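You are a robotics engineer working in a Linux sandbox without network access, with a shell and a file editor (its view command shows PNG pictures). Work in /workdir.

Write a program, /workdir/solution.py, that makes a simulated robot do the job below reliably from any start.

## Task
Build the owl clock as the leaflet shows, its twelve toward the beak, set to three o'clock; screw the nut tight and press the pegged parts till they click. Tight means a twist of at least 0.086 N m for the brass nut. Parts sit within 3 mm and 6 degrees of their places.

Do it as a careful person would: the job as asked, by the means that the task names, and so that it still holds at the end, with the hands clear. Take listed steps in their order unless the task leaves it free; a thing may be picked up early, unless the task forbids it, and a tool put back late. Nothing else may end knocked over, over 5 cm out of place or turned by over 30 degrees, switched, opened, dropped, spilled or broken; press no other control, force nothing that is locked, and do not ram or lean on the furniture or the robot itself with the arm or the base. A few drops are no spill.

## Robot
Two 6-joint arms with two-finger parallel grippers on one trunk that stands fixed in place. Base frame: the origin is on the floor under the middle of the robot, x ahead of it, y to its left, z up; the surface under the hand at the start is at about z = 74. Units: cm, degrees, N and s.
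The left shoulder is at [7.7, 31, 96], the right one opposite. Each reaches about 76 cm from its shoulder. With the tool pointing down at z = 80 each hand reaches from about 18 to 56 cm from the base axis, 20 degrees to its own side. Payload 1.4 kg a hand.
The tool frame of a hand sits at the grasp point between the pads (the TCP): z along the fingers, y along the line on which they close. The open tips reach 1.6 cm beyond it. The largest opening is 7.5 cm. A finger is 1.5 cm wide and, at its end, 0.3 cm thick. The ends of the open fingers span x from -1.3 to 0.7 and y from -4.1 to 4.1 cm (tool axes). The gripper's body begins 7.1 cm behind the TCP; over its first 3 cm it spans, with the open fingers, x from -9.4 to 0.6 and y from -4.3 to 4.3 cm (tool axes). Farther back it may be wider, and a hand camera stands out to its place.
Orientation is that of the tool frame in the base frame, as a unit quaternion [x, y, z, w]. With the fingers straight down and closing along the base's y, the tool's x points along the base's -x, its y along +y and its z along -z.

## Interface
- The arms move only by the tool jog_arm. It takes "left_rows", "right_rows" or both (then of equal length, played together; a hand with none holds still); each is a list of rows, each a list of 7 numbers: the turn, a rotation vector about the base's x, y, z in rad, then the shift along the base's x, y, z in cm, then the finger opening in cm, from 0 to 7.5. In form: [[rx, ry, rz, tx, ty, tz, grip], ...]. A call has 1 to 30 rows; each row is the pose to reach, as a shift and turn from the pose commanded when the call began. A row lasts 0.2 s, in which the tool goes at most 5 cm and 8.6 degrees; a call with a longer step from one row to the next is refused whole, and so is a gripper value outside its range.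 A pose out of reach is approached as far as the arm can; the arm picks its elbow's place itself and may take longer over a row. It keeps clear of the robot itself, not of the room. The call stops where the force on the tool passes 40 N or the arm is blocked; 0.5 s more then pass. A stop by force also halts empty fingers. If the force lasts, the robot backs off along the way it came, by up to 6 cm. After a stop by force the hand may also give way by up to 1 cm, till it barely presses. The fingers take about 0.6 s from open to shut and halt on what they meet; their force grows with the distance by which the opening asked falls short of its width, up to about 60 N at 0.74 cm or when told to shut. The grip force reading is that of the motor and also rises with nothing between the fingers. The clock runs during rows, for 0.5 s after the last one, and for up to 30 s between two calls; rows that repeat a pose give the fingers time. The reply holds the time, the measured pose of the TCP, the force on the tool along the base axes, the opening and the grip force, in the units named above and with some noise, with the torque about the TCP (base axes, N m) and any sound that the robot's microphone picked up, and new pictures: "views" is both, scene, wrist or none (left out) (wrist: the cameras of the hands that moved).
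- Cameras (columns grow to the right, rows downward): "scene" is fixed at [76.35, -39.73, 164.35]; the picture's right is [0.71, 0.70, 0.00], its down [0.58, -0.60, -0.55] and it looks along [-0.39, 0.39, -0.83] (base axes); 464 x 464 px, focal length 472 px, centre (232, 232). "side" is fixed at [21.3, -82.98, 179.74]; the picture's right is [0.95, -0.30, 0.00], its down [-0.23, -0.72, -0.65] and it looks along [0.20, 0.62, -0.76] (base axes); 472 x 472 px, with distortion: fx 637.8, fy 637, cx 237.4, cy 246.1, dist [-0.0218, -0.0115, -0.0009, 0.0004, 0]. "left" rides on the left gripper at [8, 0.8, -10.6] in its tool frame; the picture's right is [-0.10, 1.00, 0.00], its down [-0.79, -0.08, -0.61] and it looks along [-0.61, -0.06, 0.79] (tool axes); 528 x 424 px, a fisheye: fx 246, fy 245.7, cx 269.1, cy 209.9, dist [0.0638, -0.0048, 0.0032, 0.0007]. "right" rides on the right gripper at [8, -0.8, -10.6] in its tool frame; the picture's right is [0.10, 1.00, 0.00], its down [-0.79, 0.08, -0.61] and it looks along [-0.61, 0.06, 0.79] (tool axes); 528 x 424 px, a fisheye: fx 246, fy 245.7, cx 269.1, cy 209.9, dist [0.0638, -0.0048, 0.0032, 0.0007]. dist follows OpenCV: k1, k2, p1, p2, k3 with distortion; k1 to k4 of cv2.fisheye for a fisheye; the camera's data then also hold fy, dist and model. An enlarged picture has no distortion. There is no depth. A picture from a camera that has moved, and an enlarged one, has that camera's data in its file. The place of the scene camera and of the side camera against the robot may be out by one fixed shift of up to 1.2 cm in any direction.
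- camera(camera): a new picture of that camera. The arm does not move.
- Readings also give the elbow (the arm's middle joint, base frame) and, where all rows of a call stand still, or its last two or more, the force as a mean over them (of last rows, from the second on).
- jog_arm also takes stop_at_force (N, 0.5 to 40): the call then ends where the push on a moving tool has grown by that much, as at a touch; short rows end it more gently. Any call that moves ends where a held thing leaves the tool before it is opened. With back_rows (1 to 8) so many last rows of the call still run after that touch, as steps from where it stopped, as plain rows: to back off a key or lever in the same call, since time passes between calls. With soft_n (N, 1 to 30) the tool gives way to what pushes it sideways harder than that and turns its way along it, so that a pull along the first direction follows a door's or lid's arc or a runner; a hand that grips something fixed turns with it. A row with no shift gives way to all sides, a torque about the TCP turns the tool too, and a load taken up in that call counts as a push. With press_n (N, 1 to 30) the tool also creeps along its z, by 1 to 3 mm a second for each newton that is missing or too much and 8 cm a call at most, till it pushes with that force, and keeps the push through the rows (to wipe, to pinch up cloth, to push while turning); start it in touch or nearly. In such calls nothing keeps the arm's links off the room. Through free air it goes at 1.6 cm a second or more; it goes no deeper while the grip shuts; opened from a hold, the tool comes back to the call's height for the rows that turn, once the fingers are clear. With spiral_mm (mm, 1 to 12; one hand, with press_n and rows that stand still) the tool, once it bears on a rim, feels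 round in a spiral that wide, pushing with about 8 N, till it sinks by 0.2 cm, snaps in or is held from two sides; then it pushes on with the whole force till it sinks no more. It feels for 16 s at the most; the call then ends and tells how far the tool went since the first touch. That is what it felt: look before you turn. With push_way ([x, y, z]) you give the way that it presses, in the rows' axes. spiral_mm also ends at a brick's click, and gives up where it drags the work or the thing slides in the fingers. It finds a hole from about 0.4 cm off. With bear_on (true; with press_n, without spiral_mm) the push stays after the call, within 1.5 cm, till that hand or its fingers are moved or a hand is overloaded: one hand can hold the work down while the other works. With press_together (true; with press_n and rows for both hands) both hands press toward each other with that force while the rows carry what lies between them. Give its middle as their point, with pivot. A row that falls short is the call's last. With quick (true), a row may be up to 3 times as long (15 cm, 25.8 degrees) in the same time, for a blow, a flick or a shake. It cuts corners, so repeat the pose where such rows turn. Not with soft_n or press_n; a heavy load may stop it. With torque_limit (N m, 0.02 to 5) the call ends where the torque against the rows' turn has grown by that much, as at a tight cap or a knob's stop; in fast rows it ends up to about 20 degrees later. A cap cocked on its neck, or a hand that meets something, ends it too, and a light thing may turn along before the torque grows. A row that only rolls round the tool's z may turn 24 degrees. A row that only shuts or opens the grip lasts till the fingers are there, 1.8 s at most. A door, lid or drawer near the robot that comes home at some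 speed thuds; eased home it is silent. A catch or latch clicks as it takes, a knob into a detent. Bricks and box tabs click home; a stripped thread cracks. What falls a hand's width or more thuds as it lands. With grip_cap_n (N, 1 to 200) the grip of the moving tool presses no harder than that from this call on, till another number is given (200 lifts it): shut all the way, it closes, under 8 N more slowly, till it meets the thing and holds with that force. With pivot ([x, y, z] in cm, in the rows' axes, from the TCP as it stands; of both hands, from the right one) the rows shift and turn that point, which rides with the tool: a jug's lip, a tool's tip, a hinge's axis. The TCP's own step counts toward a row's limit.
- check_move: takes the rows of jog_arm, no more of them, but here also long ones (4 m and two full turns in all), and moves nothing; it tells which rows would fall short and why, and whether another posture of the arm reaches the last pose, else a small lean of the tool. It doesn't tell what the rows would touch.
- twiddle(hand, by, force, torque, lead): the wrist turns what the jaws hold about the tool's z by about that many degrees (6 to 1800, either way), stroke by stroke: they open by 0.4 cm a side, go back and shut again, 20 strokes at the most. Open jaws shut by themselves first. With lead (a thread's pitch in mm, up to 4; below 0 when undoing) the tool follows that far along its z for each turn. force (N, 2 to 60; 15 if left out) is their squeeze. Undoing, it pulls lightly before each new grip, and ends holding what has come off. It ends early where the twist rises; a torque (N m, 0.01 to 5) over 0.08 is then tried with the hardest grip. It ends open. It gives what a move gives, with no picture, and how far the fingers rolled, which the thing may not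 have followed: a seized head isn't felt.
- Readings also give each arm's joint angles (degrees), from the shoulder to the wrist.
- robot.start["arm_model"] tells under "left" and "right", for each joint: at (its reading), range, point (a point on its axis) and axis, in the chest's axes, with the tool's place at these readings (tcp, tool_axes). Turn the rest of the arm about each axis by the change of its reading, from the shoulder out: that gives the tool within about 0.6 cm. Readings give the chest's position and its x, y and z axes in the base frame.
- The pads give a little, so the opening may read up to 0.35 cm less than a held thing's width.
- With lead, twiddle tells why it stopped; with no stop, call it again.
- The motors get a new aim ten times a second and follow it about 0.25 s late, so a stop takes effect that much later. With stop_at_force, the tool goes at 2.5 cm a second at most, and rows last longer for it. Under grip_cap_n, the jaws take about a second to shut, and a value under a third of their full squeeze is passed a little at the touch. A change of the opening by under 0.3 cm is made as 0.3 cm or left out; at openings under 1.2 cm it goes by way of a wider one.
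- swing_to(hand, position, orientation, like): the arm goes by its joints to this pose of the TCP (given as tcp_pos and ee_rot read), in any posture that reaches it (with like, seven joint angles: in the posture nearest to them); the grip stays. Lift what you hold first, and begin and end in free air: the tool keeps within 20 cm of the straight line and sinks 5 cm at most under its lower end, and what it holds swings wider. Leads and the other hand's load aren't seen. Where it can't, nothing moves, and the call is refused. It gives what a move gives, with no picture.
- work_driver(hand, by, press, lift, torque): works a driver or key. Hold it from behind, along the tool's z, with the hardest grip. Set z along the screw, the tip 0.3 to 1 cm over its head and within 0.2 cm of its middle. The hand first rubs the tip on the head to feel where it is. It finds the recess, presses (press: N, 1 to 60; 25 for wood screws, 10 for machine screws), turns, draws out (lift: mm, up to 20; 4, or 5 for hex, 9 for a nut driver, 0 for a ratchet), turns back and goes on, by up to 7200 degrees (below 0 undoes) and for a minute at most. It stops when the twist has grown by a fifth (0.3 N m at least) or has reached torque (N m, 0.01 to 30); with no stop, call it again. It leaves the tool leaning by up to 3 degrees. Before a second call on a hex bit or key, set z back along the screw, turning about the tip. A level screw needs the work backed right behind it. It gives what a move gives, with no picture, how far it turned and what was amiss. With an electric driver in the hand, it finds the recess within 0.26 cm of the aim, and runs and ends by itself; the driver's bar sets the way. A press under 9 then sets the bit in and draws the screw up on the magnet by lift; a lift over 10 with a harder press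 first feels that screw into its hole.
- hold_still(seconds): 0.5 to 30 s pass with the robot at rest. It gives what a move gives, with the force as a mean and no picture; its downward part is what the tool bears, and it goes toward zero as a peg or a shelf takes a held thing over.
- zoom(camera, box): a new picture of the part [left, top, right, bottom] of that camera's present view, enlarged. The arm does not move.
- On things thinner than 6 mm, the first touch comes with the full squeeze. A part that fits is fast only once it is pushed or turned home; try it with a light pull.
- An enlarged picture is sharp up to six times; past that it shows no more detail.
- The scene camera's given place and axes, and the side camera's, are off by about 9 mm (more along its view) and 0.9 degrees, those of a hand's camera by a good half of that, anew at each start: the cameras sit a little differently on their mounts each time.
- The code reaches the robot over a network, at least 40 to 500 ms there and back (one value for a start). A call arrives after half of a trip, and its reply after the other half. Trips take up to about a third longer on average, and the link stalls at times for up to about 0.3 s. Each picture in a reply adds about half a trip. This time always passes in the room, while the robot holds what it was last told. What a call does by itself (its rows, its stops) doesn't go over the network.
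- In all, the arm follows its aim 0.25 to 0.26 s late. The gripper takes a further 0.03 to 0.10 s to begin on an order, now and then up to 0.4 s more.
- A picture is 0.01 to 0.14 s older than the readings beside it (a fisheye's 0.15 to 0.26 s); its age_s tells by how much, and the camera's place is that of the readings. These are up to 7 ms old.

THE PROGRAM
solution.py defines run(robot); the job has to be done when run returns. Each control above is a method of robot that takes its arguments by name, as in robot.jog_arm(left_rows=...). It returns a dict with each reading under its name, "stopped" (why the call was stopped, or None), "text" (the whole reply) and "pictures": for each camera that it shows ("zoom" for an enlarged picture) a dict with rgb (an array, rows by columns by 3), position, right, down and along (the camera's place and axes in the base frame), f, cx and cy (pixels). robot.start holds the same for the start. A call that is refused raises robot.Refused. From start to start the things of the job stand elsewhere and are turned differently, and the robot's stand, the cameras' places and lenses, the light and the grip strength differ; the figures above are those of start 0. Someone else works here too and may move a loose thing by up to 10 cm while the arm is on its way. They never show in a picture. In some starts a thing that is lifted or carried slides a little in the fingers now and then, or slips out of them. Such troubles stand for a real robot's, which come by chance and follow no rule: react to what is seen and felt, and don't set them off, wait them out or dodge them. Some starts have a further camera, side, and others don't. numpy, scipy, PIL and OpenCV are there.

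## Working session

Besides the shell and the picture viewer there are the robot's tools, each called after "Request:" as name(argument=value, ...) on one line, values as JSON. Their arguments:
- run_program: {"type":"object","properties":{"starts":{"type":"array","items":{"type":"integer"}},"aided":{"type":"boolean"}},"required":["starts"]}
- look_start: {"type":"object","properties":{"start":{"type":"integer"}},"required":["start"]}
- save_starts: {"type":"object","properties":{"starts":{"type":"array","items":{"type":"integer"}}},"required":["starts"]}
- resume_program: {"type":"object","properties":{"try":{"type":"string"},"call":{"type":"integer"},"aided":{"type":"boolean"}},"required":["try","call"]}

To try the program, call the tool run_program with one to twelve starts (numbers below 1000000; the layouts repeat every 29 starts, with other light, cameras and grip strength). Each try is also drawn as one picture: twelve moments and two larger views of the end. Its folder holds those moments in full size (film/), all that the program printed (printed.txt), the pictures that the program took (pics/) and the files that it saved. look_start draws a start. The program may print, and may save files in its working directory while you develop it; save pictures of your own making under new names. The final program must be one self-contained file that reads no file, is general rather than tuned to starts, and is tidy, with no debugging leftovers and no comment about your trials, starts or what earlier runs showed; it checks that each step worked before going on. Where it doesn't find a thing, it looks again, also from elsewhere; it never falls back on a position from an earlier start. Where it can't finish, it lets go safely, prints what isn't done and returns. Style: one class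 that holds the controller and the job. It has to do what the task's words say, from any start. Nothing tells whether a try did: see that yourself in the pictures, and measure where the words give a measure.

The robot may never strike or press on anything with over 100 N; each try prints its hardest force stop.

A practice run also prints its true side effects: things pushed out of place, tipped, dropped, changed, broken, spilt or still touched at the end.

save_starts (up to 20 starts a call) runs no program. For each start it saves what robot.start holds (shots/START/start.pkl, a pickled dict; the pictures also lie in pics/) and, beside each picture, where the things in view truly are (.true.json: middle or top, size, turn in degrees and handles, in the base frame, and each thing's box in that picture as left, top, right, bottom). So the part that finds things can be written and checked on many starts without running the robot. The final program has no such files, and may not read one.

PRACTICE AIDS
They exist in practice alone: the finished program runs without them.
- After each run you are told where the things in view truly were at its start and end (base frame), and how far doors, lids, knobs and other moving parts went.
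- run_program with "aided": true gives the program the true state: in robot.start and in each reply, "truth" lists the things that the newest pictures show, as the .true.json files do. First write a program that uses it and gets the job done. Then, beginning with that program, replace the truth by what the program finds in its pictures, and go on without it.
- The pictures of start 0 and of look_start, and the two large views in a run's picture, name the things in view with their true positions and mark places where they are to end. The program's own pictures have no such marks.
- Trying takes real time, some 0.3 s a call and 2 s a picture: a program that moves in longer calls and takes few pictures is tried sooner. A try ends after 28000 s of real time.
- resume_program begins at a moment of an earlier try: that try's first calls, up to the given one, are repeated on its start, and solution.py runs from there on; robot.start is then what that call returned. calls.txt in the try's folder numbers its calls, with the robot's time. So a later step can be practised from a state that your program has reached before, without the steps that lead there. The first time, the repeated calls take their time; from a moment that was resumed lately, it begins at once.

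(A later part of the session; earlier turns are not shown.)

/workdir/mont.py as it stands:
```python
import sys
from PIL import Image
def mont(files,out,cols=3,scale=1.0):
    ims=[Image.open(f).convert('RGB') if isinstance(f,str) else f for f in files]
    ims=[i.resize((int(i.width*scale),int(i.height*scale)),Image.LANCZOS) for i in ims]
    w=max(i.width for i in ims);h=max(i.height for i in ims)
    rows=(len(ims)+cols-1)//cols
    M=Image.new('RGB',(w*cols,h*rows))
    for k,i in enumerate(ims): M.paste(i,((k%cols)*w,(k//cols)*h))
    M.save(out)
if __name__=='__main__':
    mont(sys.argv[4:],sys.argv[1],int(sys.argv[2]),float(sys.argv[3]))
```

View /workdir/tmp/a.png

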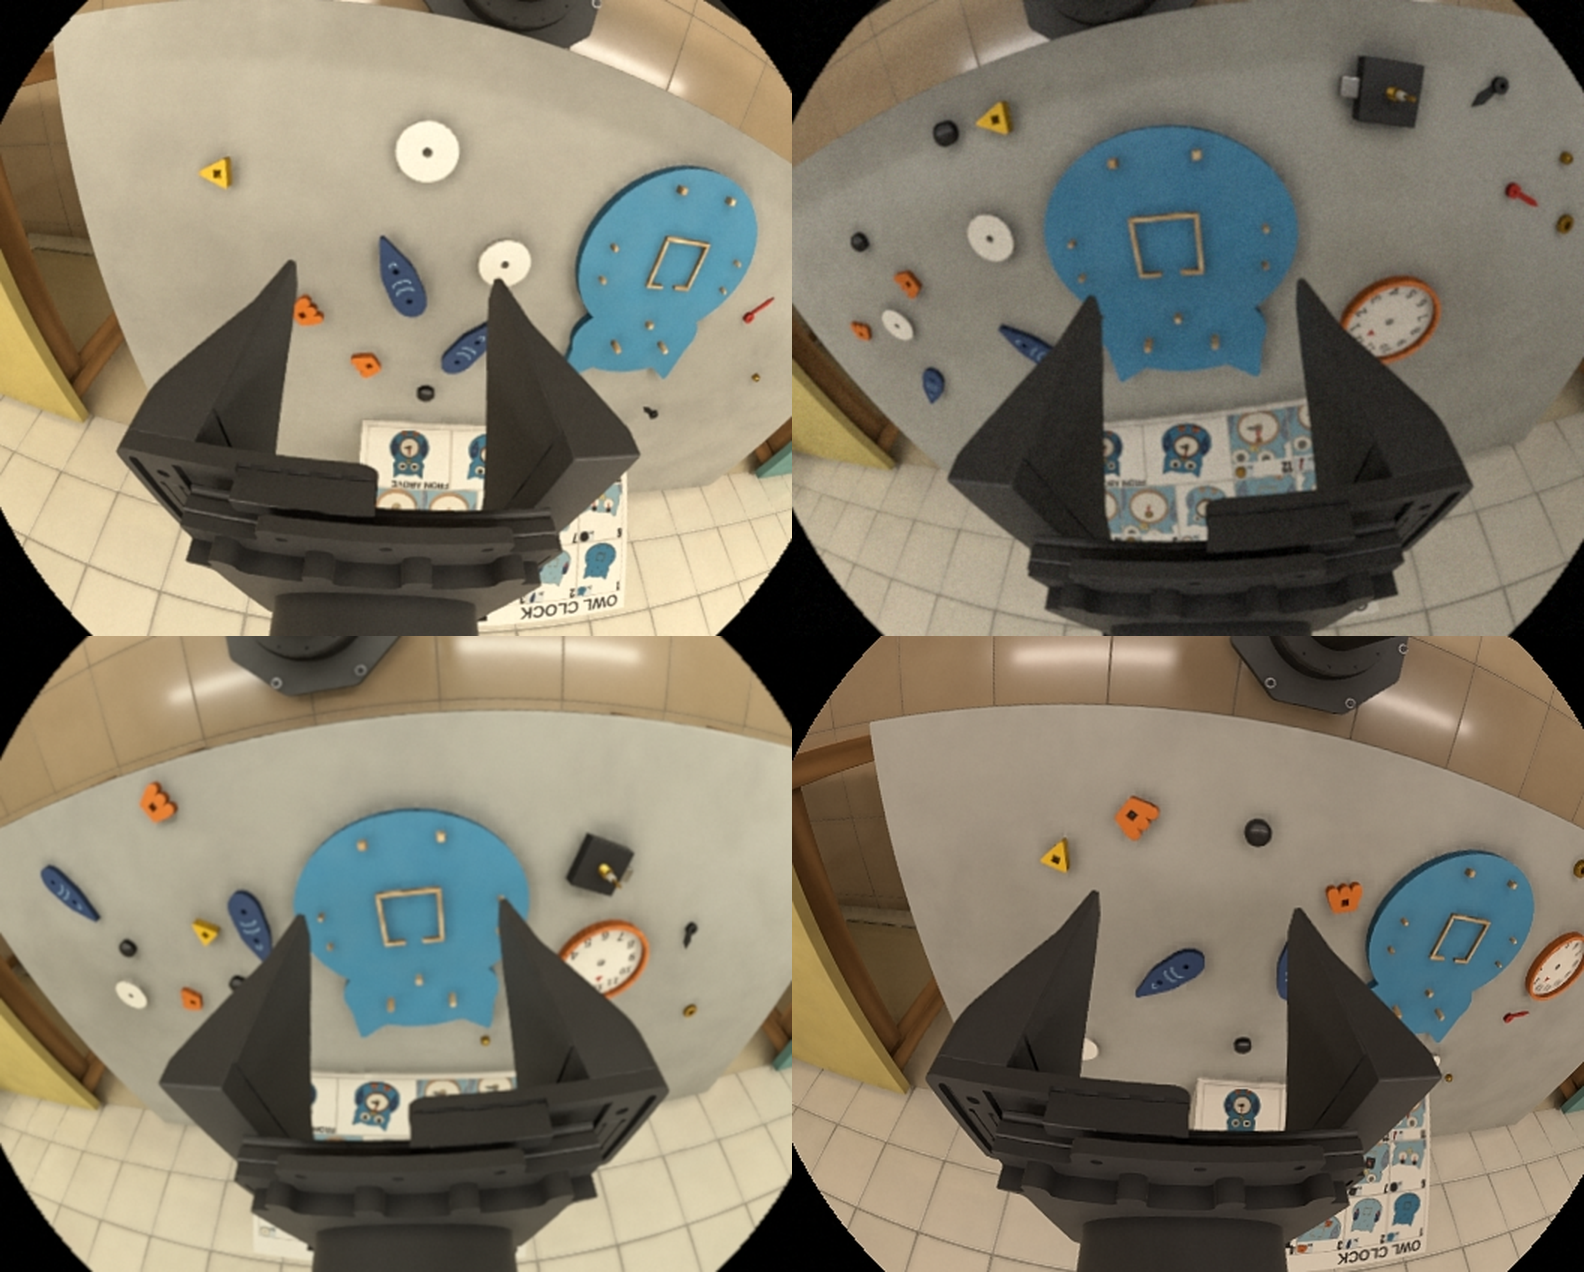

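```bash
cd /workdir; cat > kin.py <<'EOF'
import numpy as np, pickle
from scipy.spatial.transform import Rotation as Rot
np.set_printoptions(precision=3,suppress=True,linewidth=170)
def rv(v): return Rot.from_rotvec(v).as_matrix()
def lg(R): return Rot.from_matrix(R).as_rotvec()
def pose(R,p):
    T=np.eye(4);T[:3,:3]=R;T[:3,3]=p;return T
def inv(T): return pose(T[:3,:3].T,-T[:3,:3].T@T[:3,3])
def Rz(d): return rv([0,0,np.radians(d)])
def Ry(d): return rv([0,np.radians(d),0])
def Rx(d): return rv([np.radians(d),0,0])
DOWN=np.diag([-1.,1,-1])
def tool(p,yaw=0,lean=0,side=0): return pose(Rz(yaw)@Ry(-lean)@Rx(side)@DOWN,p)
def read(r,h): return pose(Rot.from_quat(r[h+'_ee_rot']).as_matrix(),r[h+'_tcp_pos'])
class Arm:
    def __init__(s,start,h):
        m=start['arm_model'][h];k=[0,1,3,4,5,6]
        s.at=np.radians(m['at'])[k];s.rng=np.radians(m['range'])[k]
        s.pt=np.array(m['point'])[k]+[0,0,96];a=np.array(m['axis'])[k];s.ax=a/np.linalg.norm(a,axis=1)[:,None]
        s.E=pose(Rot.from_matrix(np.array(m['tool_axes']).T).as_matrix(),np.array(m['tcp'])+[0,0,96])
    def fk(s,q,jac=False):
        T=np.eye(4);P=[];A=[]
        for i in range(6):
            P.append(T[:3,:3]@s.pt[i]+T[:3,3]);A.append(T[:3,:3]@s.ax[i])
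            R=rv(s.ax[i]*(q[i]-s.at[i]));T=T@pose(R,s.pt[i]-R@s.pt[i])
        T=T@s.E
        if not jac: return T
        A=np.array(A);P=np.array(P)
        return T,np.vstack([np.cross(A,T[:3,3]-P).T,A.T]),P,A
    def ik(s,G,q):
        q=np.array(q,float)
        for _ in range(50):
            T,J,_,_=s.fk(q,True)
            e=np.r_[G[:3,3]-T[:3,3],lg(G[:3,:3]@T[:3,:3].T)]
            d=np.linalg.solve(J,e);q+=d*min(1,.3/max(1e-9,np.abs(d).max()))
            if np.abs(d).max()<1e-7:break
        return q
def joints(r,h): return np.radians(r[h+'_joint angles'])[[0,1,3,4,5,6]]
class Dev:
    def __init__(s,robot):
        s.r=robot;s.last=robot.start;s.log=[]
        s.cmd={h:read(robot.start,h) for h in('left','right')};s.grip={h:robot.start[h+'_finger_gap'] for h in s.cmd}
    def keep(s,tag,r,**k):
        if 'left_tcp_pos' in r: s.last=r
        s.log.append(dict(tag=tag,r=r,cmd={h:s.cmd[h].copy() for h in s.cmd},state={k:v for k,v in s.last.items() if k not in('pictures','truth')},**k));return r
    def move(s,h,G,grip=None,step=3.,hold=0,tag='move',**kw):
        C=s.cmd[h];w=lg(G[:3,:3]@C[:3,:3].T);d=G[:3,3]-C[:3,3]
        if grip is not None:s.grip[h]=grip
        n=max(1,int(np.ceil(max(np.linalg.norm(d)/step,np.degrees(np.linalg.norm(w))/8))))
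        rows=[[*map(float,w*k/n),*map(float,d*k/n),float(s.grip[h])] for k in range(1,n+1)]
        rows+=[rows[-1]]*hold
        r=s.r.jog_arm(**{h+'_rows':rows},**kw);s.cmd[h]=G.copy()
        if r['stopped']:print('STOPPED',r['stopped'])
        return s.keep(tag,r,hand=h)
    def swing(s,h,G,tag='swing'):
        r=s.r.swing_to(hand=h,position=[float(x) for x in G[:3,3]],orientation=[float(x) for x in Rot.from_matrix(G[:3,:3]).as_quat()]);s.cmd[h]=G.copy()
        return s.keep(tag,r,hand=h)
    def zoom(s,cam,box,tag='zoom'): return s.keep(tag,s.r.zoom(camera=cam,box=[int(b) for b in box]),cam=cam,box=box)
    def cam(s,cam,tag='cam'): return s.keep(tag,s.r.camera(camera=cam),cam=cam)
    def err(s,h):
        T=read(s.last,h);return np.r_[T[:3,3]-s.cmd[h][:3,3],np.degrees(lg(T[:3,:3]@s.cmd[h][:3,:3].T))]
    def save(s,n='log.pkl'): pickle.dump((s.r.start,s.log),open(n,'wb'))
EOF
cat > solution.py <<'EOF'
import sys,os,time
sys.path.insert(0,'/workdir')
from kin import *
def run(robot):
    print(os.getcwd())
    d=Dev(robot);h='left';A=Arm(robot.start,h)
    def show(tag):
        q=joints(d.last,h);qr=A.ik(read(d.last,h),q);qc=A.ik(d.cmd[h],q)
        print(f"{tag:8s} t={d.last['time_s']:.1f} e",d.err(h),'dq',np.degrees(qr-qc).round(2),'F',d.last[h+'_contact_force'])
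    t=time.time()
    r=d.swing(h,tool([42,14,84],-20));print(r['text']);show('swing')
    r=d.move(h,d.cmd[h],hold=3);print(r['text']);show('hold')
    for ax,name in enumerate('xyz'):
        for st in [.2]*5+[-.2]*10+[.2]*5:
            G=d.cmd[h].copy();G[ax,3]+=st;d.move(h,G);show(f'{name}{st:+.1f}')
    print(time.time()-t)
    t=time.time();r=d.cam(h);print(r['text'],time.time()-t)
    t=time.time();r=d.zoom(h,[180,90,360,270]);print(r['text'],time.time()-t)
    print({k:(v if k!='rgb' else v.shape) for k,v in r['pictures']['zoom'].items()})
    r=d.zoom(h,[300,130,388,200]);print(r['text'])
    print({k:(v if k!='rgb' else v.shape) for k,v in r['pictures']['zoom'].items()})
    r=d.zoom(h,[0,0,528,424]);print(r['text'])
    print({k:(v if k!='rgb' else v.shape) for k,v in r['pictures']['zoom'].items()})
    d.save()
EOF
```

```text
(no output)
```

Request:
run_program(starts=[0], aided=true)

```text
start 0: the program ran to its end; ended at 60 s after 66 calls; force stops 0; side effects: none; picture: runs/003_start0/film.png
truly, at the start (base frame, cm): owl board middle [42.3, 11.5, 75.4], turned -82.0 degrees; clock face middle [35.6, 58.2, 74.7], turned -36.0 degrees; eye disc middle [43.1, -7.9, 74.4], turned 108.0 degrees; eye disc middle [34.0, -17.5, 74.4], turned -165.0 degrees; clock movement middle [32.5, 40.9, 76.6], turned -1.0 degrees; brass nut middle [41.3, 44.9, 74.4], turned 159.0 degrees; hour hand middle [64.0, 26.0, 74.4], turned -113.0 degrees; minute hand middle [41.4, 31.7, 74.4], turned 53.0 degrees; centre cap middle [53.8, 44.8, 74.5], turned -7.0 degrees; owl wing middle [54.6, -8.1, 74.4], turned -112.0 degrees; owl pupil middle [64.0, -11.4, 74.7], turned 104.0 degrees; owl foot middle [60.0, -19.7, 74.5], turned 34.0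 degrees; owl wing middle [46.9, -17.6, 74.4], turned -60.0 degrees; owl pupil middle [63.0, 5.2, 74.7], turned -121.0 degrees; owl foot middle [53.1, -27.2, 74.5], turned -144.0 degrees; owl beak middle [38.1, -36.2, 74.6], turned 2.0 degrees
truly, at the end (base frame, cm): owl board middle [39.1, 15.1, 75.4], turned -83.0 degrees; clock face middle [35.6, 58.2, 74.7], turned -36.0 degrees; eye disc middle [43.1, -7.9, 74.4], turned 108.0 degrees; eye disc middle [34.0, -17.5, 74.4], turned -165.0 degrees; clock movement middle [32.5, 40.9, 76.6], turned -1.0 degrees; brass nut middle [41.3, 44.9, 74.4], turned 159.0 degrees; hour hand middle [64.0, 26.0, 74.4], turned -113.0 degrees; minute hand middle [41.4, 31.7, 74.4], turned 53.0 degrees; centre cap middle [53.8, 44.8, 74.5], turned -7.0 degrees; owl wing middle [54.6, -8.1, 74.4], turned -112.0 degrees; owl pupil middle [64.0, -11.4, 74.7], turned 104.0 degrees; owl foot middle [60.0, -19.7, 74.5], turned 34.0 degrees; owl wing middle [46.9, -17.6, 74.4], turned -60.0 degrees; owl pupil middle [63.0, 5.2, 74.7], turned -121.0 degrees; owl foot middle [53.1, -27.2, 74.5], turned -144.0 degrees; owl beak middle [38.1, -36.2, 74.6], turned 2.0 degrees
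25  -0.16  -0.18   0.1    0.564  0.19 ] dq [ 0.25  0.31 -0.01  0.25 -0.14  0.44] F [2.3, -2.0, 1.0]
z-0.2    t=48.1 e [-0.23  -0.17   0.01   0.1    0.564  0.19 ] dq [ 0.25  0.23 -0.32  0.64 -0.14  0.44] F [2.9, -1.5, 1.4]
z-0.2    t=49.1 e [-0.23  -0.18   0.19   0.1    0.564  0.19 ] dq [ 0.27  0.11 -0.54  0.98 -0.14  0.45] F [0.1, -0.9, 0.9]
z-0.2    t=50.0 e [-0.07  -0.22   0.33  -0.093  0.133  0.19 ] dq [ 0.23 -0.1  -0.6   0.78 -0.14  0.42] F [3.3, -2.0, 2.1]
z-0.2    t=50.9 e [-0.02  -0.26   0.53  -0.246 -0.073  0.19 ] dq [ 0.23 -0.36 -0.67  0.86 -0.19  0.42] F [2.5, -1.3, 1.3]
z-0.2    t=51.8 e [ 0.04  -0.29   0.61  -0.266 -0.186  0.19 ] dq [ 0.24 -0.38 -0.84  0.94 -0.17  0.43] F [2.7, -1.1, 1.5]
z-0.2    t=52.7 e [ 0.07  -0.29   0.66  -0.285 -0.299  0.19 ] dq [ 0.24 -0.48 -0.82  0.9  -0.14  0.43] F [2.7, -1.3, 1.5]
z-0.2    t=53.6 e [ 0.04  -0.26   0.7   -0.285 -0.299  0.19 ] dq [ 0.22 -0.6  -0.69  0.91 -0.14  0.41] F [2.4, -1.0, 1.7]
z+0.2    t=54.5 e [ 0.04  -0.27   0.5   -0.285 -0.299  0.19 ] dq [ 0.23 -0.44 -0.5   0.55 -0.14  0.42] F [1.6, 0.1, 1.6]
z+0.2    t=55.5 e [ 0.02  -0.26   0.31  -0.285 -0.299  0.19 ] dq [ 0.23 -0.35 -0.21  0.16 -0.14  0.42] F [2.0, -0.9, 0.2]
z+0.2    t=56.4 e [ 0.    -0.25   0.12  -0.266 -0.186  0.19 ] dq [ 0.22 -0.14 -0.09 -0.05 -0.17  0.41] F [0.8, -0.8, 0.1]
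z+0.2    t=57.3 e [-0.02  -0.23  -0.06  -0.266 -0.186  0.19 ] dq [ 0.2  -0.07  0.22 -0.42 -0.17  0.39] F [0.8, -0.3, 0.4]
z+0.2    t=58.2 e [-0.04  -0.21  -0.24  -0.246 -0.073  0.19 ] dq [ 0.18  0.11  0.35 -0.63 -0.2   0.37] F [-2.1, -0.2, -0.3]
29.495224714279175
taken 0.6961898803710938
2.63 times; it has an f, cx and cy of its own 0.5577435493469238
{'position': array([34.68, 17.37, 94.4 ]), 'right': array([ 0.429,  0.903, -0.001]), 'down': array([ 0.712, -0.337,  0.616]), 'along': array([ 0.556, -0.265, -0.788]), 'f': 648.1, 'cx': 261.1, 'cy': 356.3, 'age_s': 0.179, 'rgb': (528, 528, 3)}
5.28 times; it has an f, cx and cy of its own
{'position': array([34.68, 17.37, 94.4 ]), 'right': array([ 0.429,  0.903, -0.001]), 'down': array([ 0.712, -0.337,  0.616]), 'along': array([ 0.556, -0.265, -0.788]), 'f': 1298.7, 'cx': -164.0, 'cy': 523.0, 'age_s': 0.185, 'rgb': (528, 528, 3)}
0.50 times; it has an f, cx and cy of its own
{'position': array([34.68, 17.38, 94.4 ]), 'right': array([ 0.429,  0.903, -0.001]), 'down': array([ 0.712, -0.337,  0.616]), 'along': array([ 0.556, -0.265, -0.788]), 'f': 123.1, 'cx': 263.8, 'cy': 263.8, 'age_s': 0.194, 'rgb': (528, 528, 3)}
```

```bash
cd /workdir; ls runs runs/003_start0 runs/003_start0/pics; cut -c1-130 runs/003_start0/printed.txt | head -100; P=runs/003_start0/pics; python3 mont.py tmp/a.png 2 1.3 $P/0[0-9][1-9]*.png
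```

```text
runs:
001_start0
003_start0

runs/003_start0:
calls.txt
film
film.png
log.pkl
pics
printed.txt
solution.py

runs/003_start0/pics:
000_left.json
000_left.png
000_right.json
000_right.png
000_scene.json
000_scene.png
000_side.json
000_side.png
073_left.json
073_left.png
074_zoom.json
074_zoom.png
075_zoom.json
075_zoom.png
076_zoom.json
076_zoom.png
/workdir/runs/003_start0
time_s: 1.5
left_tcp_pos: [41.08, 13.94, 84.39]
left_ee_rot: [0.198, 0.98, 0.0, -0.009]
left_contact_force: [-7.1, 1.7, -0.2]
left_ft_torque: [0.04, 0.08, -0.07]
left_finger_gap: 7.5
left_gripper_force: 0.1
left_joint angles: [24.3, 41.1, 0.0, 80.1, 59.8, 89.8, 1.5]
left_elbow: [23.61, 21.99, 115.9]
right_tcp_pos: [34.41, -19.13, 95.42]
right_ee_rot: [-0.004, 1.0, 0.007, -0.002]
right_contact_force: [1.0, 0.0, 0.0]
right_ft_torque: [0.0, 0.02, 0.01]
right_finger_gap: 7.5
right_gripper_force: 0.0
right_joint angles: [18.0, 16.3, 0.0, 91.8, 71.8, 89.1, 17.6]
right_elbow: [14.9, -27.11, 121.29]
chest position: [0.02, 0.01, 95.99]
chest axes: [[1.0, -0.0001, 0.0], [0.0001, 1.0, 0.0], [0.0, 0.0, 1.0]]
swing    t=1.5 e [-0.92  -0.06   0.39   0.179  1.016 -2.845] dq [ 0.77 -1.09  1.16  0.94 -0.23 -2.08] F [-7.1, 1.7, -0.2]
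time_s: 3.0
left_tcp_pos: [41.23, 13.99, 84.39]
left_ee_rot: [0.183, 0.983, -0.001, -0.007]
left_contact_force: [-6.9, 2.2, -0.3]
left_mean force: [-6.78, 2.15, -0.12]
left_ft_torque: [0.0, 0.09, -0.02]
left_finger_gap: 7.5
left_gripper_force: 0.0
left_joint angles: [24.0, 41.1, 0.0, 80.1, 59.6, 89.8, 3.0]
left_elbow: [23.71, 22.09, 115.9]
right_tcp_pos: [34.41, -19.1, 95.42]
right_ee_rot: [-0.004, 1.0, 0.007, -0.002]
right_contact_force: [1.1, -0.9, 0.3]
right_mean force: [-0.38, 0.07, 0.21]
right_ft_torque: [0.0, 0.02, -0.01]
right_finger_gap: 7.5
right_gripper_force: 0.0
right_joint angles: [18.0, 16.3, 0.0, 91.8, 71.8, 89.1, 17.6]
right_elbow: [14.9, -27.11, 121.29]
left joints allow a turn about the tool's z of: [120.0, -120.0]
chest position: [0.02, 0.01, 95.99]
chest axes: [[1.0, 0.0, 0.0], [0.0, 1.0, 0.0], [0.0, 0.0, 1.0]]
hold     t=3.0 e [-0.77  -0.01   0.39   0.026  0.81  -1.091] dq [ 0.42 -1.1   1.11  0.74 -0.3  -0.68] F [-6.9, 2.2, -0.3]
x+0.2    t=3.9 e [-0.6   -0.15   0.61  -0.093  0.133 -0.979] dq [ 0.54 -1.45  1.07  0.46 -0.14 -0.44] F [-7.8, 2.9, 0.3]
x+0.2    t=4.8 e [-0.65  -0.22   0.58  -0.226  0.04  -0.979] dq [ 0.62 -1.61  1.41  0.15 -0.22 -0.36] F [-8.0, 3.0, -0.7]
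x+0.2    t=5.7 e [-0.49  -0.31   0.59  -0.285 -0.299 -0.979] dq [ 0.67 -1.54  1.22 -0.06 -0.14 -0.31] F [-7.8, 3.0, -0.7]
x+0.2    t=6.6 e [-0.24  -0.42   0.53  -0.458 -0.618 -0.866] dq [ 0.64 -1.25  0.79 -0.3  -0.18 -0.23] F [-8.4, 3.0, 0.1]
x+0.2    t=7.5 e [-0.25  -0.49   0.55  -0.498 -0.843 -0.733] dq [ 0.73 -1.45  1.07 -0.59 -0.12 -0.  ] F [-8.3, 2.6, -0.8]
x-0.2    t=8.4 e [-0.02  -0.51   0.56  -0.63  -0.936 -0.845] dq [ 0.62 -1.08  0.37 -0.4  -0.21 -0.23] F [-2.7, 1.4, 0.0]
x-0.2    t=9.3 e [ 0.2   -0.51   0.57  -0.63  -0.936 -0.845] dq [ 0.5  -0.61 -0.47 -0.03 -0.21 -0.34] F [-1.1, -0.8, 0.7]
x-0.2    t=10.2 e [ 0.18  -0.42   0.41  -0.458 -0.617 -0.845] dq [ 0.42 -0.26 -0.64  0.16 -0.18 -0.42] F [2.8, -2.2, 1.7]
x-0.2    t=11.2 e [ 0.03  -0.27   0.16  -0.226  0.04  -0.733] dq [ 0.3   0.16 -0.66  0.45 -0.22 -0.44] F [2.9, -1.3, 1.8]
x-0.2    t=12.2 e [-0.06  -0.23  -0.01  -0.013  0.584 -0.845] dq [ 0.3   0.64 -0.99  0.88 -0.24 -0.55] F [4.9, -1.6, 1.3]
x-0.2    t=13.2 e [-0.15  -0.13  -0.26   0.292  0.995 -0.733] dq [ 0.26  1.04 -1.    0.98 -0.13 -0.47] F [6.2, -3.5, 0.8]
x-0.2    t=14.1 e [-0.22  -0.08  -0.49   0.352  1.334 -0.62 ] dq [ 0.2   1.36 -0.92  0.92 -0.21 -0.43] F [6.2, -2.5, -0.2]
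x-0.2    t=15.0 e [-0.25  -0.05  -0.68   0.544  1.765 -0.62 ] dq [ 0.18  1.89 -1.28  1.23 -0.21 -0.45] F [7.0, -3.1, -0.5]
x-0.2    t=15.9 e [-0.15   0.01  -0.8    0.544  1.765 -0.62 ] dq [ 0.05  2.13 -1.4   1.11 -0.21 -0.57] F [7.7, -3.5, -0.3]
x-0.2    t=16.8 e [-0.25   0.1   -0.89   0.584  1.991 -0.507] dq [-0.04  2.13 -1.13  1.05 -0.27 -0.55] F [8.9, -3.0, -1.0]
x+0.2    t=17.7 e [-0.41   0.11  -0.89   0.564  1.879 -0.507] dq [ 0.05  1.69 -0.39  0.65 -0.24 -0.46] F [5.7, -1.8, -1.8]
x+0.2    t=18.6 e [-0.61   0.21  -0.89   0.564  1.879 -0.394] dq [ 0.02  1.19  0.46  0.29 -0.24 -0.38] F [3.0, -0.9, -1.0]
x+0.2    t=19.6 e [-0.82   0.22  -0.88   0.584  1.992 -0.394] dq [ 0.11  0.86  1.04  0.16 -0.27 -0.29] F [-1.1, 0.5, -0.9]
x+0.2    t=20.5 e [-0.68   0.14  -0.69   0.485  1.428 -0.282] dq [ 0.17  0.5   1.08 -0.08 -0.13 -0.11] F [-3.5, 1.6, -1.1]
x+0.2    t=21.4 e [-0.56  -0.04  -0.48   0.139  0.79  -0.282] dq [ 0.3   0.02  1.26 -0.5  -0.19  0.02] F [-3.5, 1.8, -1.7]
y+0.2    t=22.3 e [-0.51  -0.2   -0.47   0.139  0.79  -0.282] dq [ 0.47  0.26  0.82 -0.3  -0.19  0.18] F [-2.0, -0.5, -1.2]
y+0.2    t=23.2 e [-0.48  -0.35  -0.46   0.139  0.79  -0.282] dq [ 0.63  0.45  0.47 -0.14 -0.19  0.35] F [-1.4, -0.9, -0.2]
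y+0.2    t=24.1 e [-0.41  -0.4   -0.44   0.119  0.677 -0.036] dq [ 0.64  0.5   0.31 -0.14 -0.16  0.6 ] F [-0.3, -1.0, -0.9]
y+0.2    t=25.0 e [-0.3   -0.4   -0.45   0.119  0.677  0.303] dq [ 0.55  0.73 -0.06  0.   -0.16  0.85] F [0.9, -1.1, -0.4]
y+0.2    t=26.0 e [-0.22  -0.44  -0.44   0.1    0.564  0.303] dq [ 0.57  0.81 -0.24 -0.01 -0.13  0.87] F [3.1, -1.9, -0.1]
y-0.2    t=26.9 e [-0.23  -0.22  -0.44   0.119  0.677  0.303] dq [ 0.3   0.71 -0.05  0.01 -0.16  0.6 ] F [0.8, -0.3, -0.9]
y-0.2    t=27.8 e [-0.24  -0.04  -0.44   0.119  0.677  0.303] dq [ 0.08  0.53  0.26 -0.12 -0.16  0.38] F [-0.1, -1.0, -0.5]
y-0.2    t=28.7 e [-0.29   0.03  -0.43   0.119  0.677  0.077] dq [ 0.05  0.36  0.53 -0.22 -0.16  0.12] F [-1.9, 1.3, -1.6]
y-0.2    t=29.6 e [-0.32   0.19  -0.43   0.119  0.677 -0.036] dq [-0.12  0.16  0.88 -0.37 -0.16 -0.16] F [-3.2, 1.3, -1.4]
y-0.2    t=30.5 e [-0.26   0.29  -0.39   0.099  0.564 -0.036] dq [-0.26  0.05  0.96 -0.45 -0.13 -0.3 ] F [-5.1, 2.7, -1.9]
y-0.2    t=31.5 e [-0.06   0.4   -0.25  -0.073  0.246  0.077] dq [-0.52 -0.11  0.83 -0.52 -0.16 -0.44] F [-5.3, 2.6, -1.2]
y-0.2    t=32.4 e [-0.08   0.49  -0.23  -0.073  0.245 -0.149] dq [-0.59 -0.25  1.02 -0.58 -0.16 -0.74] F [-3.7, 3.4, -0.5]
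y-0.2    t=33.3 e [-0.12   0.38  -0.18  -0.226  0.04  -0.149] dq [-0.46 -0.53  1.34 -0.87 -0.22 -0.61] F [-5.7, 3.7, -1.1]
y-0.2    t=34.2 e [-0.1    0.46  -0.15  -0.246 -0.073 -0.036] dq [-0.56 -0.7   1.55 -1.02 -0.19 -0.6 ] F [-5.2, 3.1, -0.7]
y-0.2    t=35.1 e [ 0.06   0.4    0.06  -0.418 -0.392 -0.149] dq [-0.57 -0.83  1.22 -0.91 -0.22 -0.72] F [-5.2, 4.5, -0.2]
y+0.2    t=36.0 e [ 0.05   0.2    0.08  -0.418 -0.392 -0.149] dq [-0.33 -0.68  0.9  -0.75 -0.22 -0.48] F [-5.1, 2.4, -1.3]
y+0.2    t=37.0 e [ 0.06  -0.     0.08  -0.418 -0.392 -0.149] dq [-0.1  -0.47  0.53 -0.59 -0.22 -0.25] F [-3.9, 1.9, -0.3]
y+0.2    t=37.9 e [ 0.09  -0.17   0.09  -0.418 -0.392 -0.149] dq [ 0.08 -0.25  0.13 -0.41 -0.22 -0.06] F [-1.2, 0.8, 0.7]
y+0.2    t=38.8 e [ 0.14  -0.28   0.09  -0.418 -0.392 -0.036] dq [ 0.18 -0.04 -0.23 -0.26 -0.22  0.14] F [-0.2, 0.0, 0.4]
y+0.2    t=39.8 e [ 0.16  -0.41   0.1   -0.438 -0.505  0.077] dq [ 0.32 -0.01 -0.34 -0.29 -0.2   0.4 ] F [0.8, -1.6, -0.2]
z+0.2    t=40.7 e [ 0.16  -0.37  -0.09  -0.305 -0.412  0.077] dq [ 0.31  0.23 -0.28 -0.46 -0.11  0.39] F [2.8, -0.7, 0.9]
z+0.2    t=41.6 e [ 0.14  -0.36  -0.28  -0.305 -0.412  0.19 ] dq [ 0.3   0.31  0.04 -0.85 -0.11  0.49] F [2.7, -1.1, 0.2]
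z+0.2    t=42.8 e [-0.01  -0.29  -0.45  -0.246 -0.073  0.19 ] dq [ 0.26  0.39  0.37 -0.92 -0.19  0.45] F [0.6, -0.8, -0.3]
z+0.2    t=43.6 e [-0.14  -0.22  -0.61  -0.073  0.246  0.19 ] dq [ 0.26  0.52  0.58 -0.91 -0.17  0.44] F [-1.0, -0.1, -0.1]
z+0.2    t=44.6 e [-0.32  -0.11  -0.75   0.119  0.677  0.19 ] dq [ 0.22  0.61  0.85 -0.79 -0.16  0.41] F [-1.3, -0.1, -2.2]
z-0.2    t=45.5 e [-0.33  -0.13  -0.55   0.119  0.677  0.19 ] dq [ 0.25  0.48  0.61 -0.42 -0.17  0.44] F [-1.0, 0.2, -1.3]
z-0.2    t=46.4 e [-0.29  -0.14  -0.36   0.119  0.677  0.19 ] dq [ 0.24  0.44  0.21  0.01 -0.17  0.43] F [1.1, 0.0, -0.6]
z-0.2    t=47.3 e [-0.25  -0.16  -0.18   0.1    0.564  0.19 ] dq [ 0.25  0.31 -0.01  0.25 -0.14  0.44] F [2.3, -2.0, 1.0]
z-0.2    t=48.1 e [-0.23  -0.17   0.01   0.1    0.564  0.19 ] dq [ 0.25  0.23 -0.32  0.64 -0.14  0.44] F [2.9, -1.5, 1.4]
z-0.2    t=49.1 e [-0.23  -0.18   0.19   0.1    0.564  0.19 ] dq [ 0.27  0.11 -0.54  0.98 -0.14  0.45] F [0.1, -0.9, 0.9]
z-0.2    t=50.0 e [-0.07  -0.22   0.33  -0.093  0.133  0.19 ] dq [ 0.23 -0.1  -0.6   0.78 -0.14  0.42] F [3.3, -2.0, 2.1]
z-0.2    t=50.9 e [-0.02  -0.26   0.53  -0.246 -0.073  0.19 ] dq [ 0.23 -0.36 -0.67  0.86 -0.19  0.42] F [2.5, -1.3, 1.3]
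z-0.2    t=51.8 e [ 0.04  -0.29   0.61  -0.266 -0.186  0.19 ] dq [ 0.24 -0.38 -0.84  0.94 -0.17  0.43] F [2.7, -1.1, 1.5]
z-0.2    t=52.7 e [ 0.07  -0.29   0.66  -0.285 -0.299  0.19 ] dq [ 0.24 -0.48 -0.82  0.9  -0.14  0.43] F [2.7, -1.3, 1.5]
z-0.2    t=53.6 e [ 0.04  -0.26   0.7   -0.285 -0.299  0.19 ] dq [ 0.22 -0.6  -0.69  0.91 -0.14  0.41] F [2.4, -1.0, 1.7]
z+0.2    t=54.5 e [ 0.04  -0.27   0.5   -0.285 -0.299  0.19 ] dq [ 0.23 -0.44 -0.5   0.55 -0.14  0.42] F [1.6, 0.1, 1.6]
```

View /workdir/tmp/a.png

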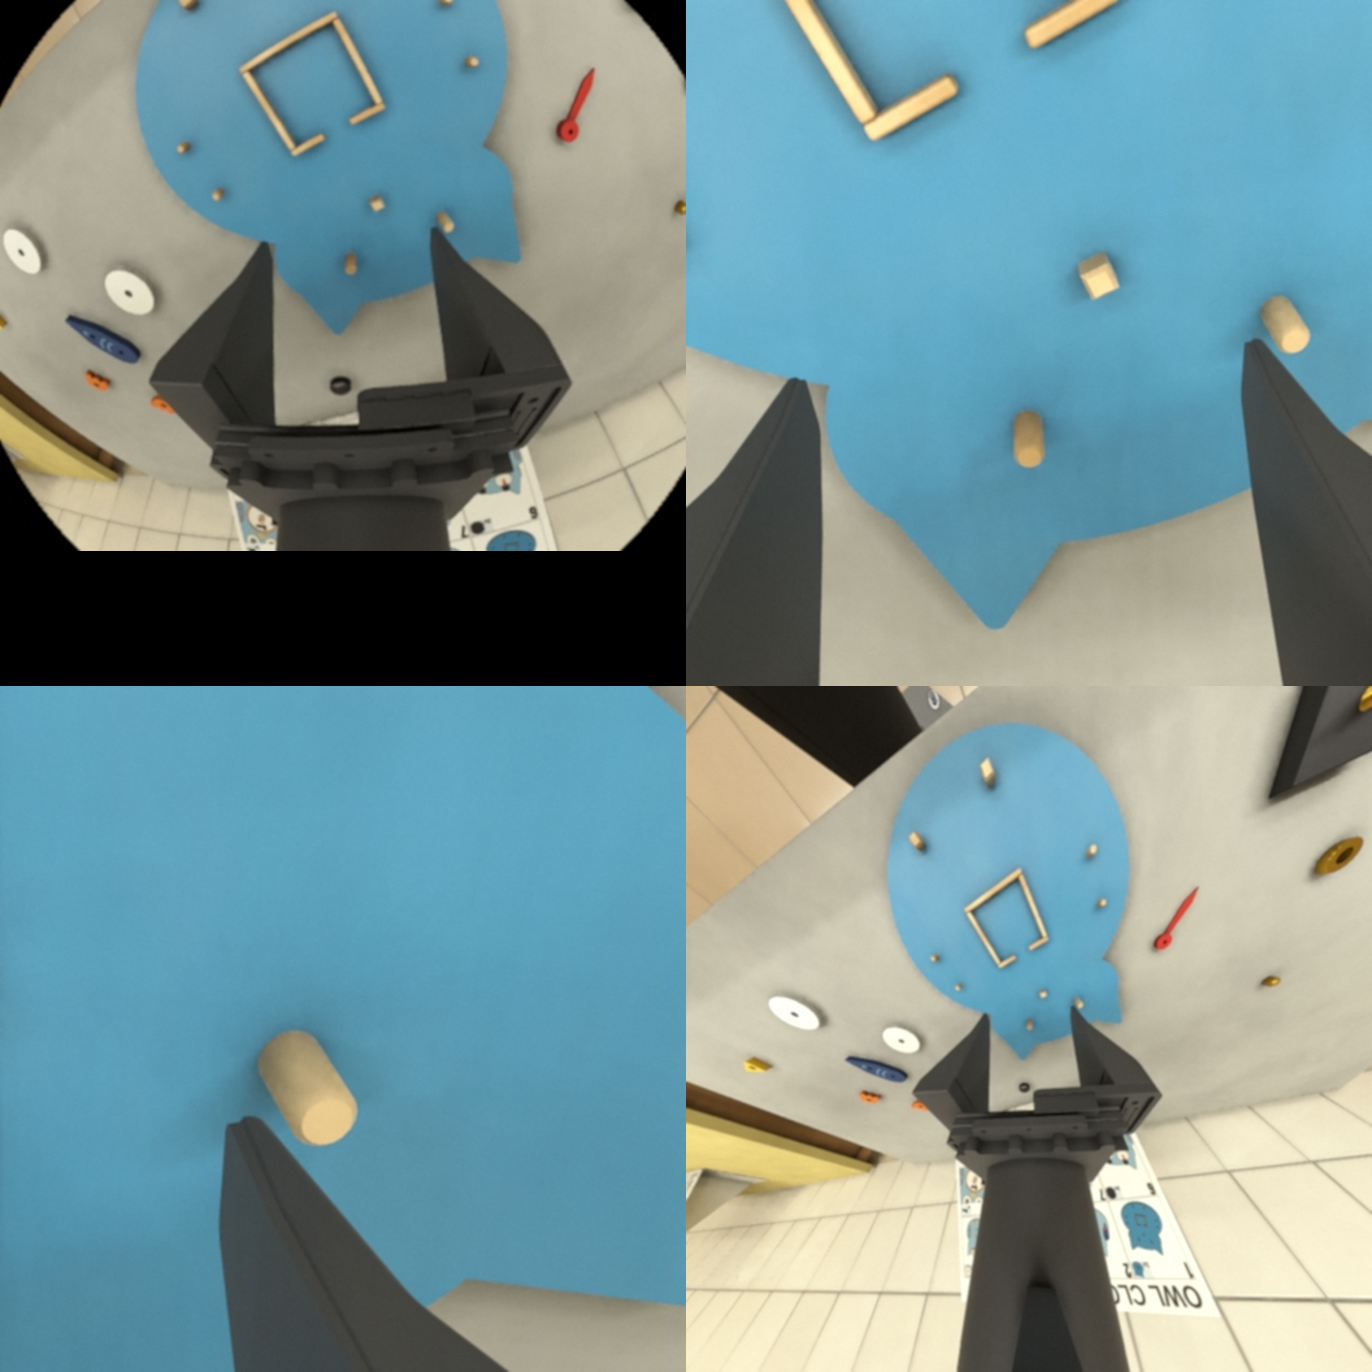

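```bash
cd /workdir; cat > solution.py <<'EOF'
import sys,os,time
sys.path.insert(0,'/workdir')
from kin import *
def proj(p,X):
    v=np.array(X)-p['position'];return np.array([p['cx']+p['f']*(v@p['right'])/(v@p['along']),p['cy']+p['f']*(v@p['down'])/(v@p['along'])])
def run(robot):
    d=Dev(robot)
    d.swing('left',tool([5,62,105],80));d.swing('right',tool([-8,-58,105],-110))
    for cam in('scene','side'):
        r=d.cam(cam);p=r['pictures'][cam];W=p['rgb'].shape[1]
        for t in r['truth']:
            pts=[t['centre']]
            if t['name']=='owl board':
                pts+=[np.array(t['centre'])+Rz(t['yaw'])@[x,y,0] for x in(-6,6) for y in(-9,0,9)]
            for X in pts:
                u=proj(p,X);s=40
                u=np.clip(u,s,W-s)
                d.zoom(cam,[u[0]-s,u[1]-s,u[0]+s,u[1]+s],tag=t['name']);d.log[-1]['t']=t
    d.save()
EOF
```

```text
(no output)
```

Request:
run_program(starts=[0], aided=true)

```text
start 0: the program crashed; ended at 0 s after 1 calls; force stops 0; side effects: none; picture: runs/004_start0/film.png
truly, at the start (base frame, cm): owl board middle [42.3, 11.5, 75.4], turned -82.0 degrees; clock face middle [35.6, 58.2, 74.7], turned -36.0 degrees; eye disc middle [43.1, -7.9, 74.4], turned 108.0 degrees; eye disc middle [34.0, -17.5, 74.4], turned -165.0 degrees; clock movement middle [32.5, 40.9, 76.6], turned -1.0 degrees; brass nut middle [41.3, 44.9, 74.4], turned 159.0 degrees; hour hand middle [64.0, 26.0, 74.4], turned -113.0 degrees; minute hand middle [41.4, 31.7, 74.4], turned 53.0 degrees; centre cap middle [53.8, 44.8, 74.5], turned -7.0 degrees; owl wing middle [54.6, -8.1, 74.4], turned -112.0 degrees; owl pupil middle [64.0, -11.4, 74.7], turned 104.0 degrees; owl foot middle [60.0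, -19.7, 74.5], turned 34.0 degrees; owl wing middle [46.9, -17.6, 74.4], turned -60.0 degrees; owl pupil middle [63.0, 5.2, 74.7], turned -121.0 degrees; owl foot middle [53.1, -27.2, 74.5], turned -144.0 degrees; owl beak middle [38.1, -36.2, 74.6], turned 2.0 degrees
truly, at the end (base frame, cm): owl board middle [42.3, 11.5, 75.4], turned -82.0 degrees; clock face middle [35.6, 58.2, 74.7], turned -36.0 degrees; eye disc middle [43.1, -7.9, 74.4], turned 108.0 degrees; eye disc middle [34.0, -17.5, 74.4], turned -165.0 degrees; clock movement middle [32.5, 40.9, 76.6], turned -1.0 degrees; brass nut middle [41.3, 44.9, 74.4], turned 159.0 degrees; hour hand middle [64.0, 26.0, 74.4], turned -113.0 degrees; minute hand middle [41.4, 31.7, 74.4], turned 53.0 degrees; centre cap middle [53.8, 44.8, 74.5], turned -7.0 degrees; owl wing middle [54.6, -8.1, 74.4], turned -112.0 degrees; owl pupil middle [64.0, -11.4, 74.7], turned 104.0 degrees; owl foot middle [60.0, -19.7, 74.5], turned 34.0 degrees; owl wing middle [46.9, -17.6, 74.4], turned -60.0 degrees; owl pupil middle [63.0, 5.2, 74.7], turned -121.0 degrees; owl foot middle [53.1, -27.2, 74.5], turned -144.0 degrees; owl beak middle [38.1, -36.2, 74.6], turned 2.0 degrees
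Traceback (most recent call last):
  File "solution.py", line 8, in run
    d.swing('left',tool([5,62,105],80));d.swing('right',tool([-8,-58,105],-110))
    ~~~~~~~^^^^^^^^^^^^^^^^^^^^^^^^^^^^
  File "/workdir/kin.py", line 56, in swing
    r=s.r.swing_to(hand=h,position=[float(x) for x in G[:3,3]],orientation=[float(x) for x in Rot.from_matrix(G[:3,:3]).as_quat()]);s.cmd[h]=G.copy()
Refused: it found no way there; nothing moved
```

```bash
cd /workdir; cat >> kin.py <<'EOF'
def jmove(d,h,q,grip=None,hold=0,tag='jmove',**kw):
    A=Arm(d.r.start,h);C=d.cmd[h];q0=A.ik(C,joints(d.last,h))
    if grip is not None:d.grip[h]=grip
    n=1
    while True:
        Ts=[A.fk(q0+(q-q0)*k/n) for k in range(n+1)]
        if all(np.linalg.norm(a[:3,3]-b[:3,3])<4.5 and np.linalg.norm(lg(a[:3,:3]@b[:3,:3].T))<.14 for a,b in zip(Ts,Ts[1:])):break
        n+=1
    Ts=Ts[1:]+[Ts[-1]]*hold
    while Ts:
        C=d.cmd[h];ch,Ts=Ts[:30],Ts[30:]
        rows=[[*map(float,lg(T[:3,:3]@C[:3,:3].T)),*map(float,T[:3,3]-C[:3,3]),float(d.grip[h])] for T in ch]
        r=d.r.jog_arm(**{h+'_rows':rows},**kw);d.cmd[h]=ch[-1]
        if r['stopped']:print('STOPPED',r['stopped'])
        d.keep(tag,r,hand=h)
    return r
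EOF
sed -i "s/    d.swing('left'.*/    jmove(d,'left',np.radians([-75,20,85,75,90,0]));r=jmove(d,'right',np.radians([-100,20,85,75,90,0]));print(r['text'])/" solution.py
```

```text
(no output)
```

Request:
run_program(starts=[0], aided=true)

```text
start 0: the program ran to its end; ended at 21 s after 48 calls; force stops 0; side effects: none; picture: runs/005_start0/film.png
truly, at the start (base frame, cm): owl board middle [42.3, 11.5, 75.4], turned -82.0 degrees; clock face middle [35.6, 58.2, 74.7], turned -36.0 degrees; eye disc middle [43.1, -7.9, 74.4], turned 108.0 degrees; eye disc middle [34.0, -17.5, 74.4], turned -165.0 degrees; clock movement middle [32.5, 40.9, 76.6], turned -1.0 degrees; brass nut middle [41.3, 44.9, 74.4], turned 159.0 degrees; hour hand middle [64.0, 26.0, 74.4], turned -113.0 degrees; minute hand middle [41.4, 31.7, 74.4], turned 53.0 degrees; centre cap middle [53.8, 44.8, 74.5], turned -7.0 degrees; owl wing middle [54.6, -8.1, 74.4], turned -112.0 degrees; owl pupil middle [64.0, -11.4, 74.7], turned 104.0 degrees; owl foot middle [60.0, -19.7, 74.5], turned 34.0 degrees; owl wing middle [46.9, -17.6, 74.4], turned -60.0 degrees; owl pupil middle [63.0, 5.2, 74.7], turned -121.0 degrees; owl foot middle [53.1, -27.2, 74.5], turned -144.0 degrees; owl beak middle [38.1, -36.2, 74.6], turned 2.0 degrees
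truly, at the end (base frame, cm): owl board middle [42.3, 11.5, 75.4], turned -82.0 degrees; clock face middle [35.6, 58.2, 74.7], turned -36.0 degrees; eye disc middle [43.1, -7.9, 74.4], turned 108.0 degrees; eye disc middle [34.0, -17.5, 74.4], turned -165.0 degrees; clock movement middle [32.5, 40.9, 76.6], turned -1.0 degrees; brass nut middle [41.3, 44.9, 74.4], turned 159.0 degrees; hour hand middle [64.0, 26.0, 74.4], turned -113.0 degrees; minute hand middle [41.4, 31.7, 74.4], turned 53.0 degrees; centre cap middle [53.8, 44.8, 74.5], turned -7.0 degrees; owl wing middle [54.6, -8.1, 74.4], turned -112.0 degrees; owl pupil middle [64.0, -11.4, 74.7], turned 104.0 degrees; owl foot middle [60.0, -19.7, 74.5], turned 34.0 degrees; owl wing middle [46.9, -17.6, 74.4], turned -60.0 degrees; owl pupil middle [63.0, 5.2, 74.7], turned -121.0 degrees; owl foot middle [53.1, -27.2, 74.5], turned -144.0 degrees; owl beak middle [38.1, -36.2, 74.6], turned 2.0 degrees
time_s: 6.4
left_tcp_pos: [14.19, 60.85, 95.74]
left_ee_rot: [-0.604, 0.797, -0.001, -0.009]
left_contact_force: [1.4, 6.7, 1.3]
left_ft_torque: [-0.03, 0.04, -0.06]
left_finger_gap: 7.5
left_gripper_force: 0.0
left_joint angles: [-74.8, 21.1, 0.0, 84.8, 75.0, 90.5, -0.5]
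left_elbow: [9.01, 41.09, 120.6]
right_tcp_pos: [0.48, -60.85, 96.39]
right_ee_rot: [0.77, 0.637, -0.006, 0.002]
right_contact_force: [1.1, 4.8, -1.8]
right_ft_torque: [-0.11, -0.04, -0.06]
right_finger_gap: 7.5
right_gripper_force: 0.0
right_joint angles: [-100.0, 18.2, 0.0, 86.9, 74.2, 90.4, 0.7]
right_elbow: [4.21, -40.1, 121.1]
right joints allow a turn about the tool's z of: [120.0, -120.0]
chest position: [0.01, 0.01, 95.99]
chest axes: [[1.0, 0.0, 0.0001], [0.0, 1.0, 0.0], [-0.0001, 0.0, 1.0]]
```

```bash
cd /workdir; cat > m1.py <<'EOF'
from kin import *
from PIL import Image,ImageDraw
from mont import mont
st,log=pickle.load(open('runs/005_start0/log.pkl','rb'))
Z=[l for l in log if 'box' in l]
print([(i,l['cam'],l['tag']) for i,l in enumerate(Z)])
def crop(i,s=300):
    a=Z[i]['r']['pictures']['zoom']['rgb'];h=a.shape[0]//2
    im=Image.fromarray(a[h-s//2:h+s//2,h-s//2:h+s//2]).resize((390,390),Image.LANCZOS);ImageDraw.Draw(im).text((3,3),str(i));return im
names=['clock movement','brass nut','hour hand','minute hand','centre cap','owl wing','owl pupil','owl foot']
L=[]
for n in names:
    for cam in('scene','side'):
        i=[i for i,l in enumerate(Z) if l['tag']==n and l['cam']==cam][0]
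        L.append(crop(i,300 if n in('owl wing','clock movement') else 200))
mont(L,'tmp/a.png',4)
EOF
python3 m1.py
```

```text
[(0, 'scene', 'owl board'), (1, 'scene', 'owl board'), (2, 'scene', 'owl board'), (3, 'scene', 'owl board'), (4, 'scene', 'owl board'), (5, 'scene', 'owl board'), (6, 'scene', 'owl board'), (7, 'scene', 'clock face'), (8, 'scene', 'eye disc'), (9, 'scene', 'eye disc'), (10, 'scene', 'clock movement'), (11, 'scene', 'brass nut'), (12, 'scene', 'hour hand'), (13, 'scene', 'minute hand'), (14, 'scene', 'centre cap'), (15, 'scene', 'owl wing'), (16, 'scene', 'owl pupil'), (17, 'scene', 'owl foot'), (18, 'scene', 'owl wing'), (19, 'scene', 'owl pupil'), (20, 'scene', 'owl foot'), (21, 'scene', 'owl beak'), (22, 'side', 'owl board'), (23, 'side', 'owl board'), (24, 'side', 'owl board'), (25, 'side', 'owl board'), (26, 'side', 'owl board'), (27, 'side', 'owl board'), (28, 'side', 'owl board'), (29, 'side', 'clock face'), (30, 'side', 'eye disc'), (31, 'side', 'eye disc'), (32, 'side', 'clock movement'), (33, 'side', 'brass nut'), (34, 'side', 'hour hand'), (35, 'side', 'minute hand'), (36, 'side', 'centre cap'), (37, 'side', 'owl wing'), (38, 'side', 'owl pupil'), (39, 'side', 'owl foot'), (40, 'side', 'owl wing'), (41, 'side', 'owl pupil'), (42, 'side', 'owl foot'), (43, 'side', 'owl beak')]
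```

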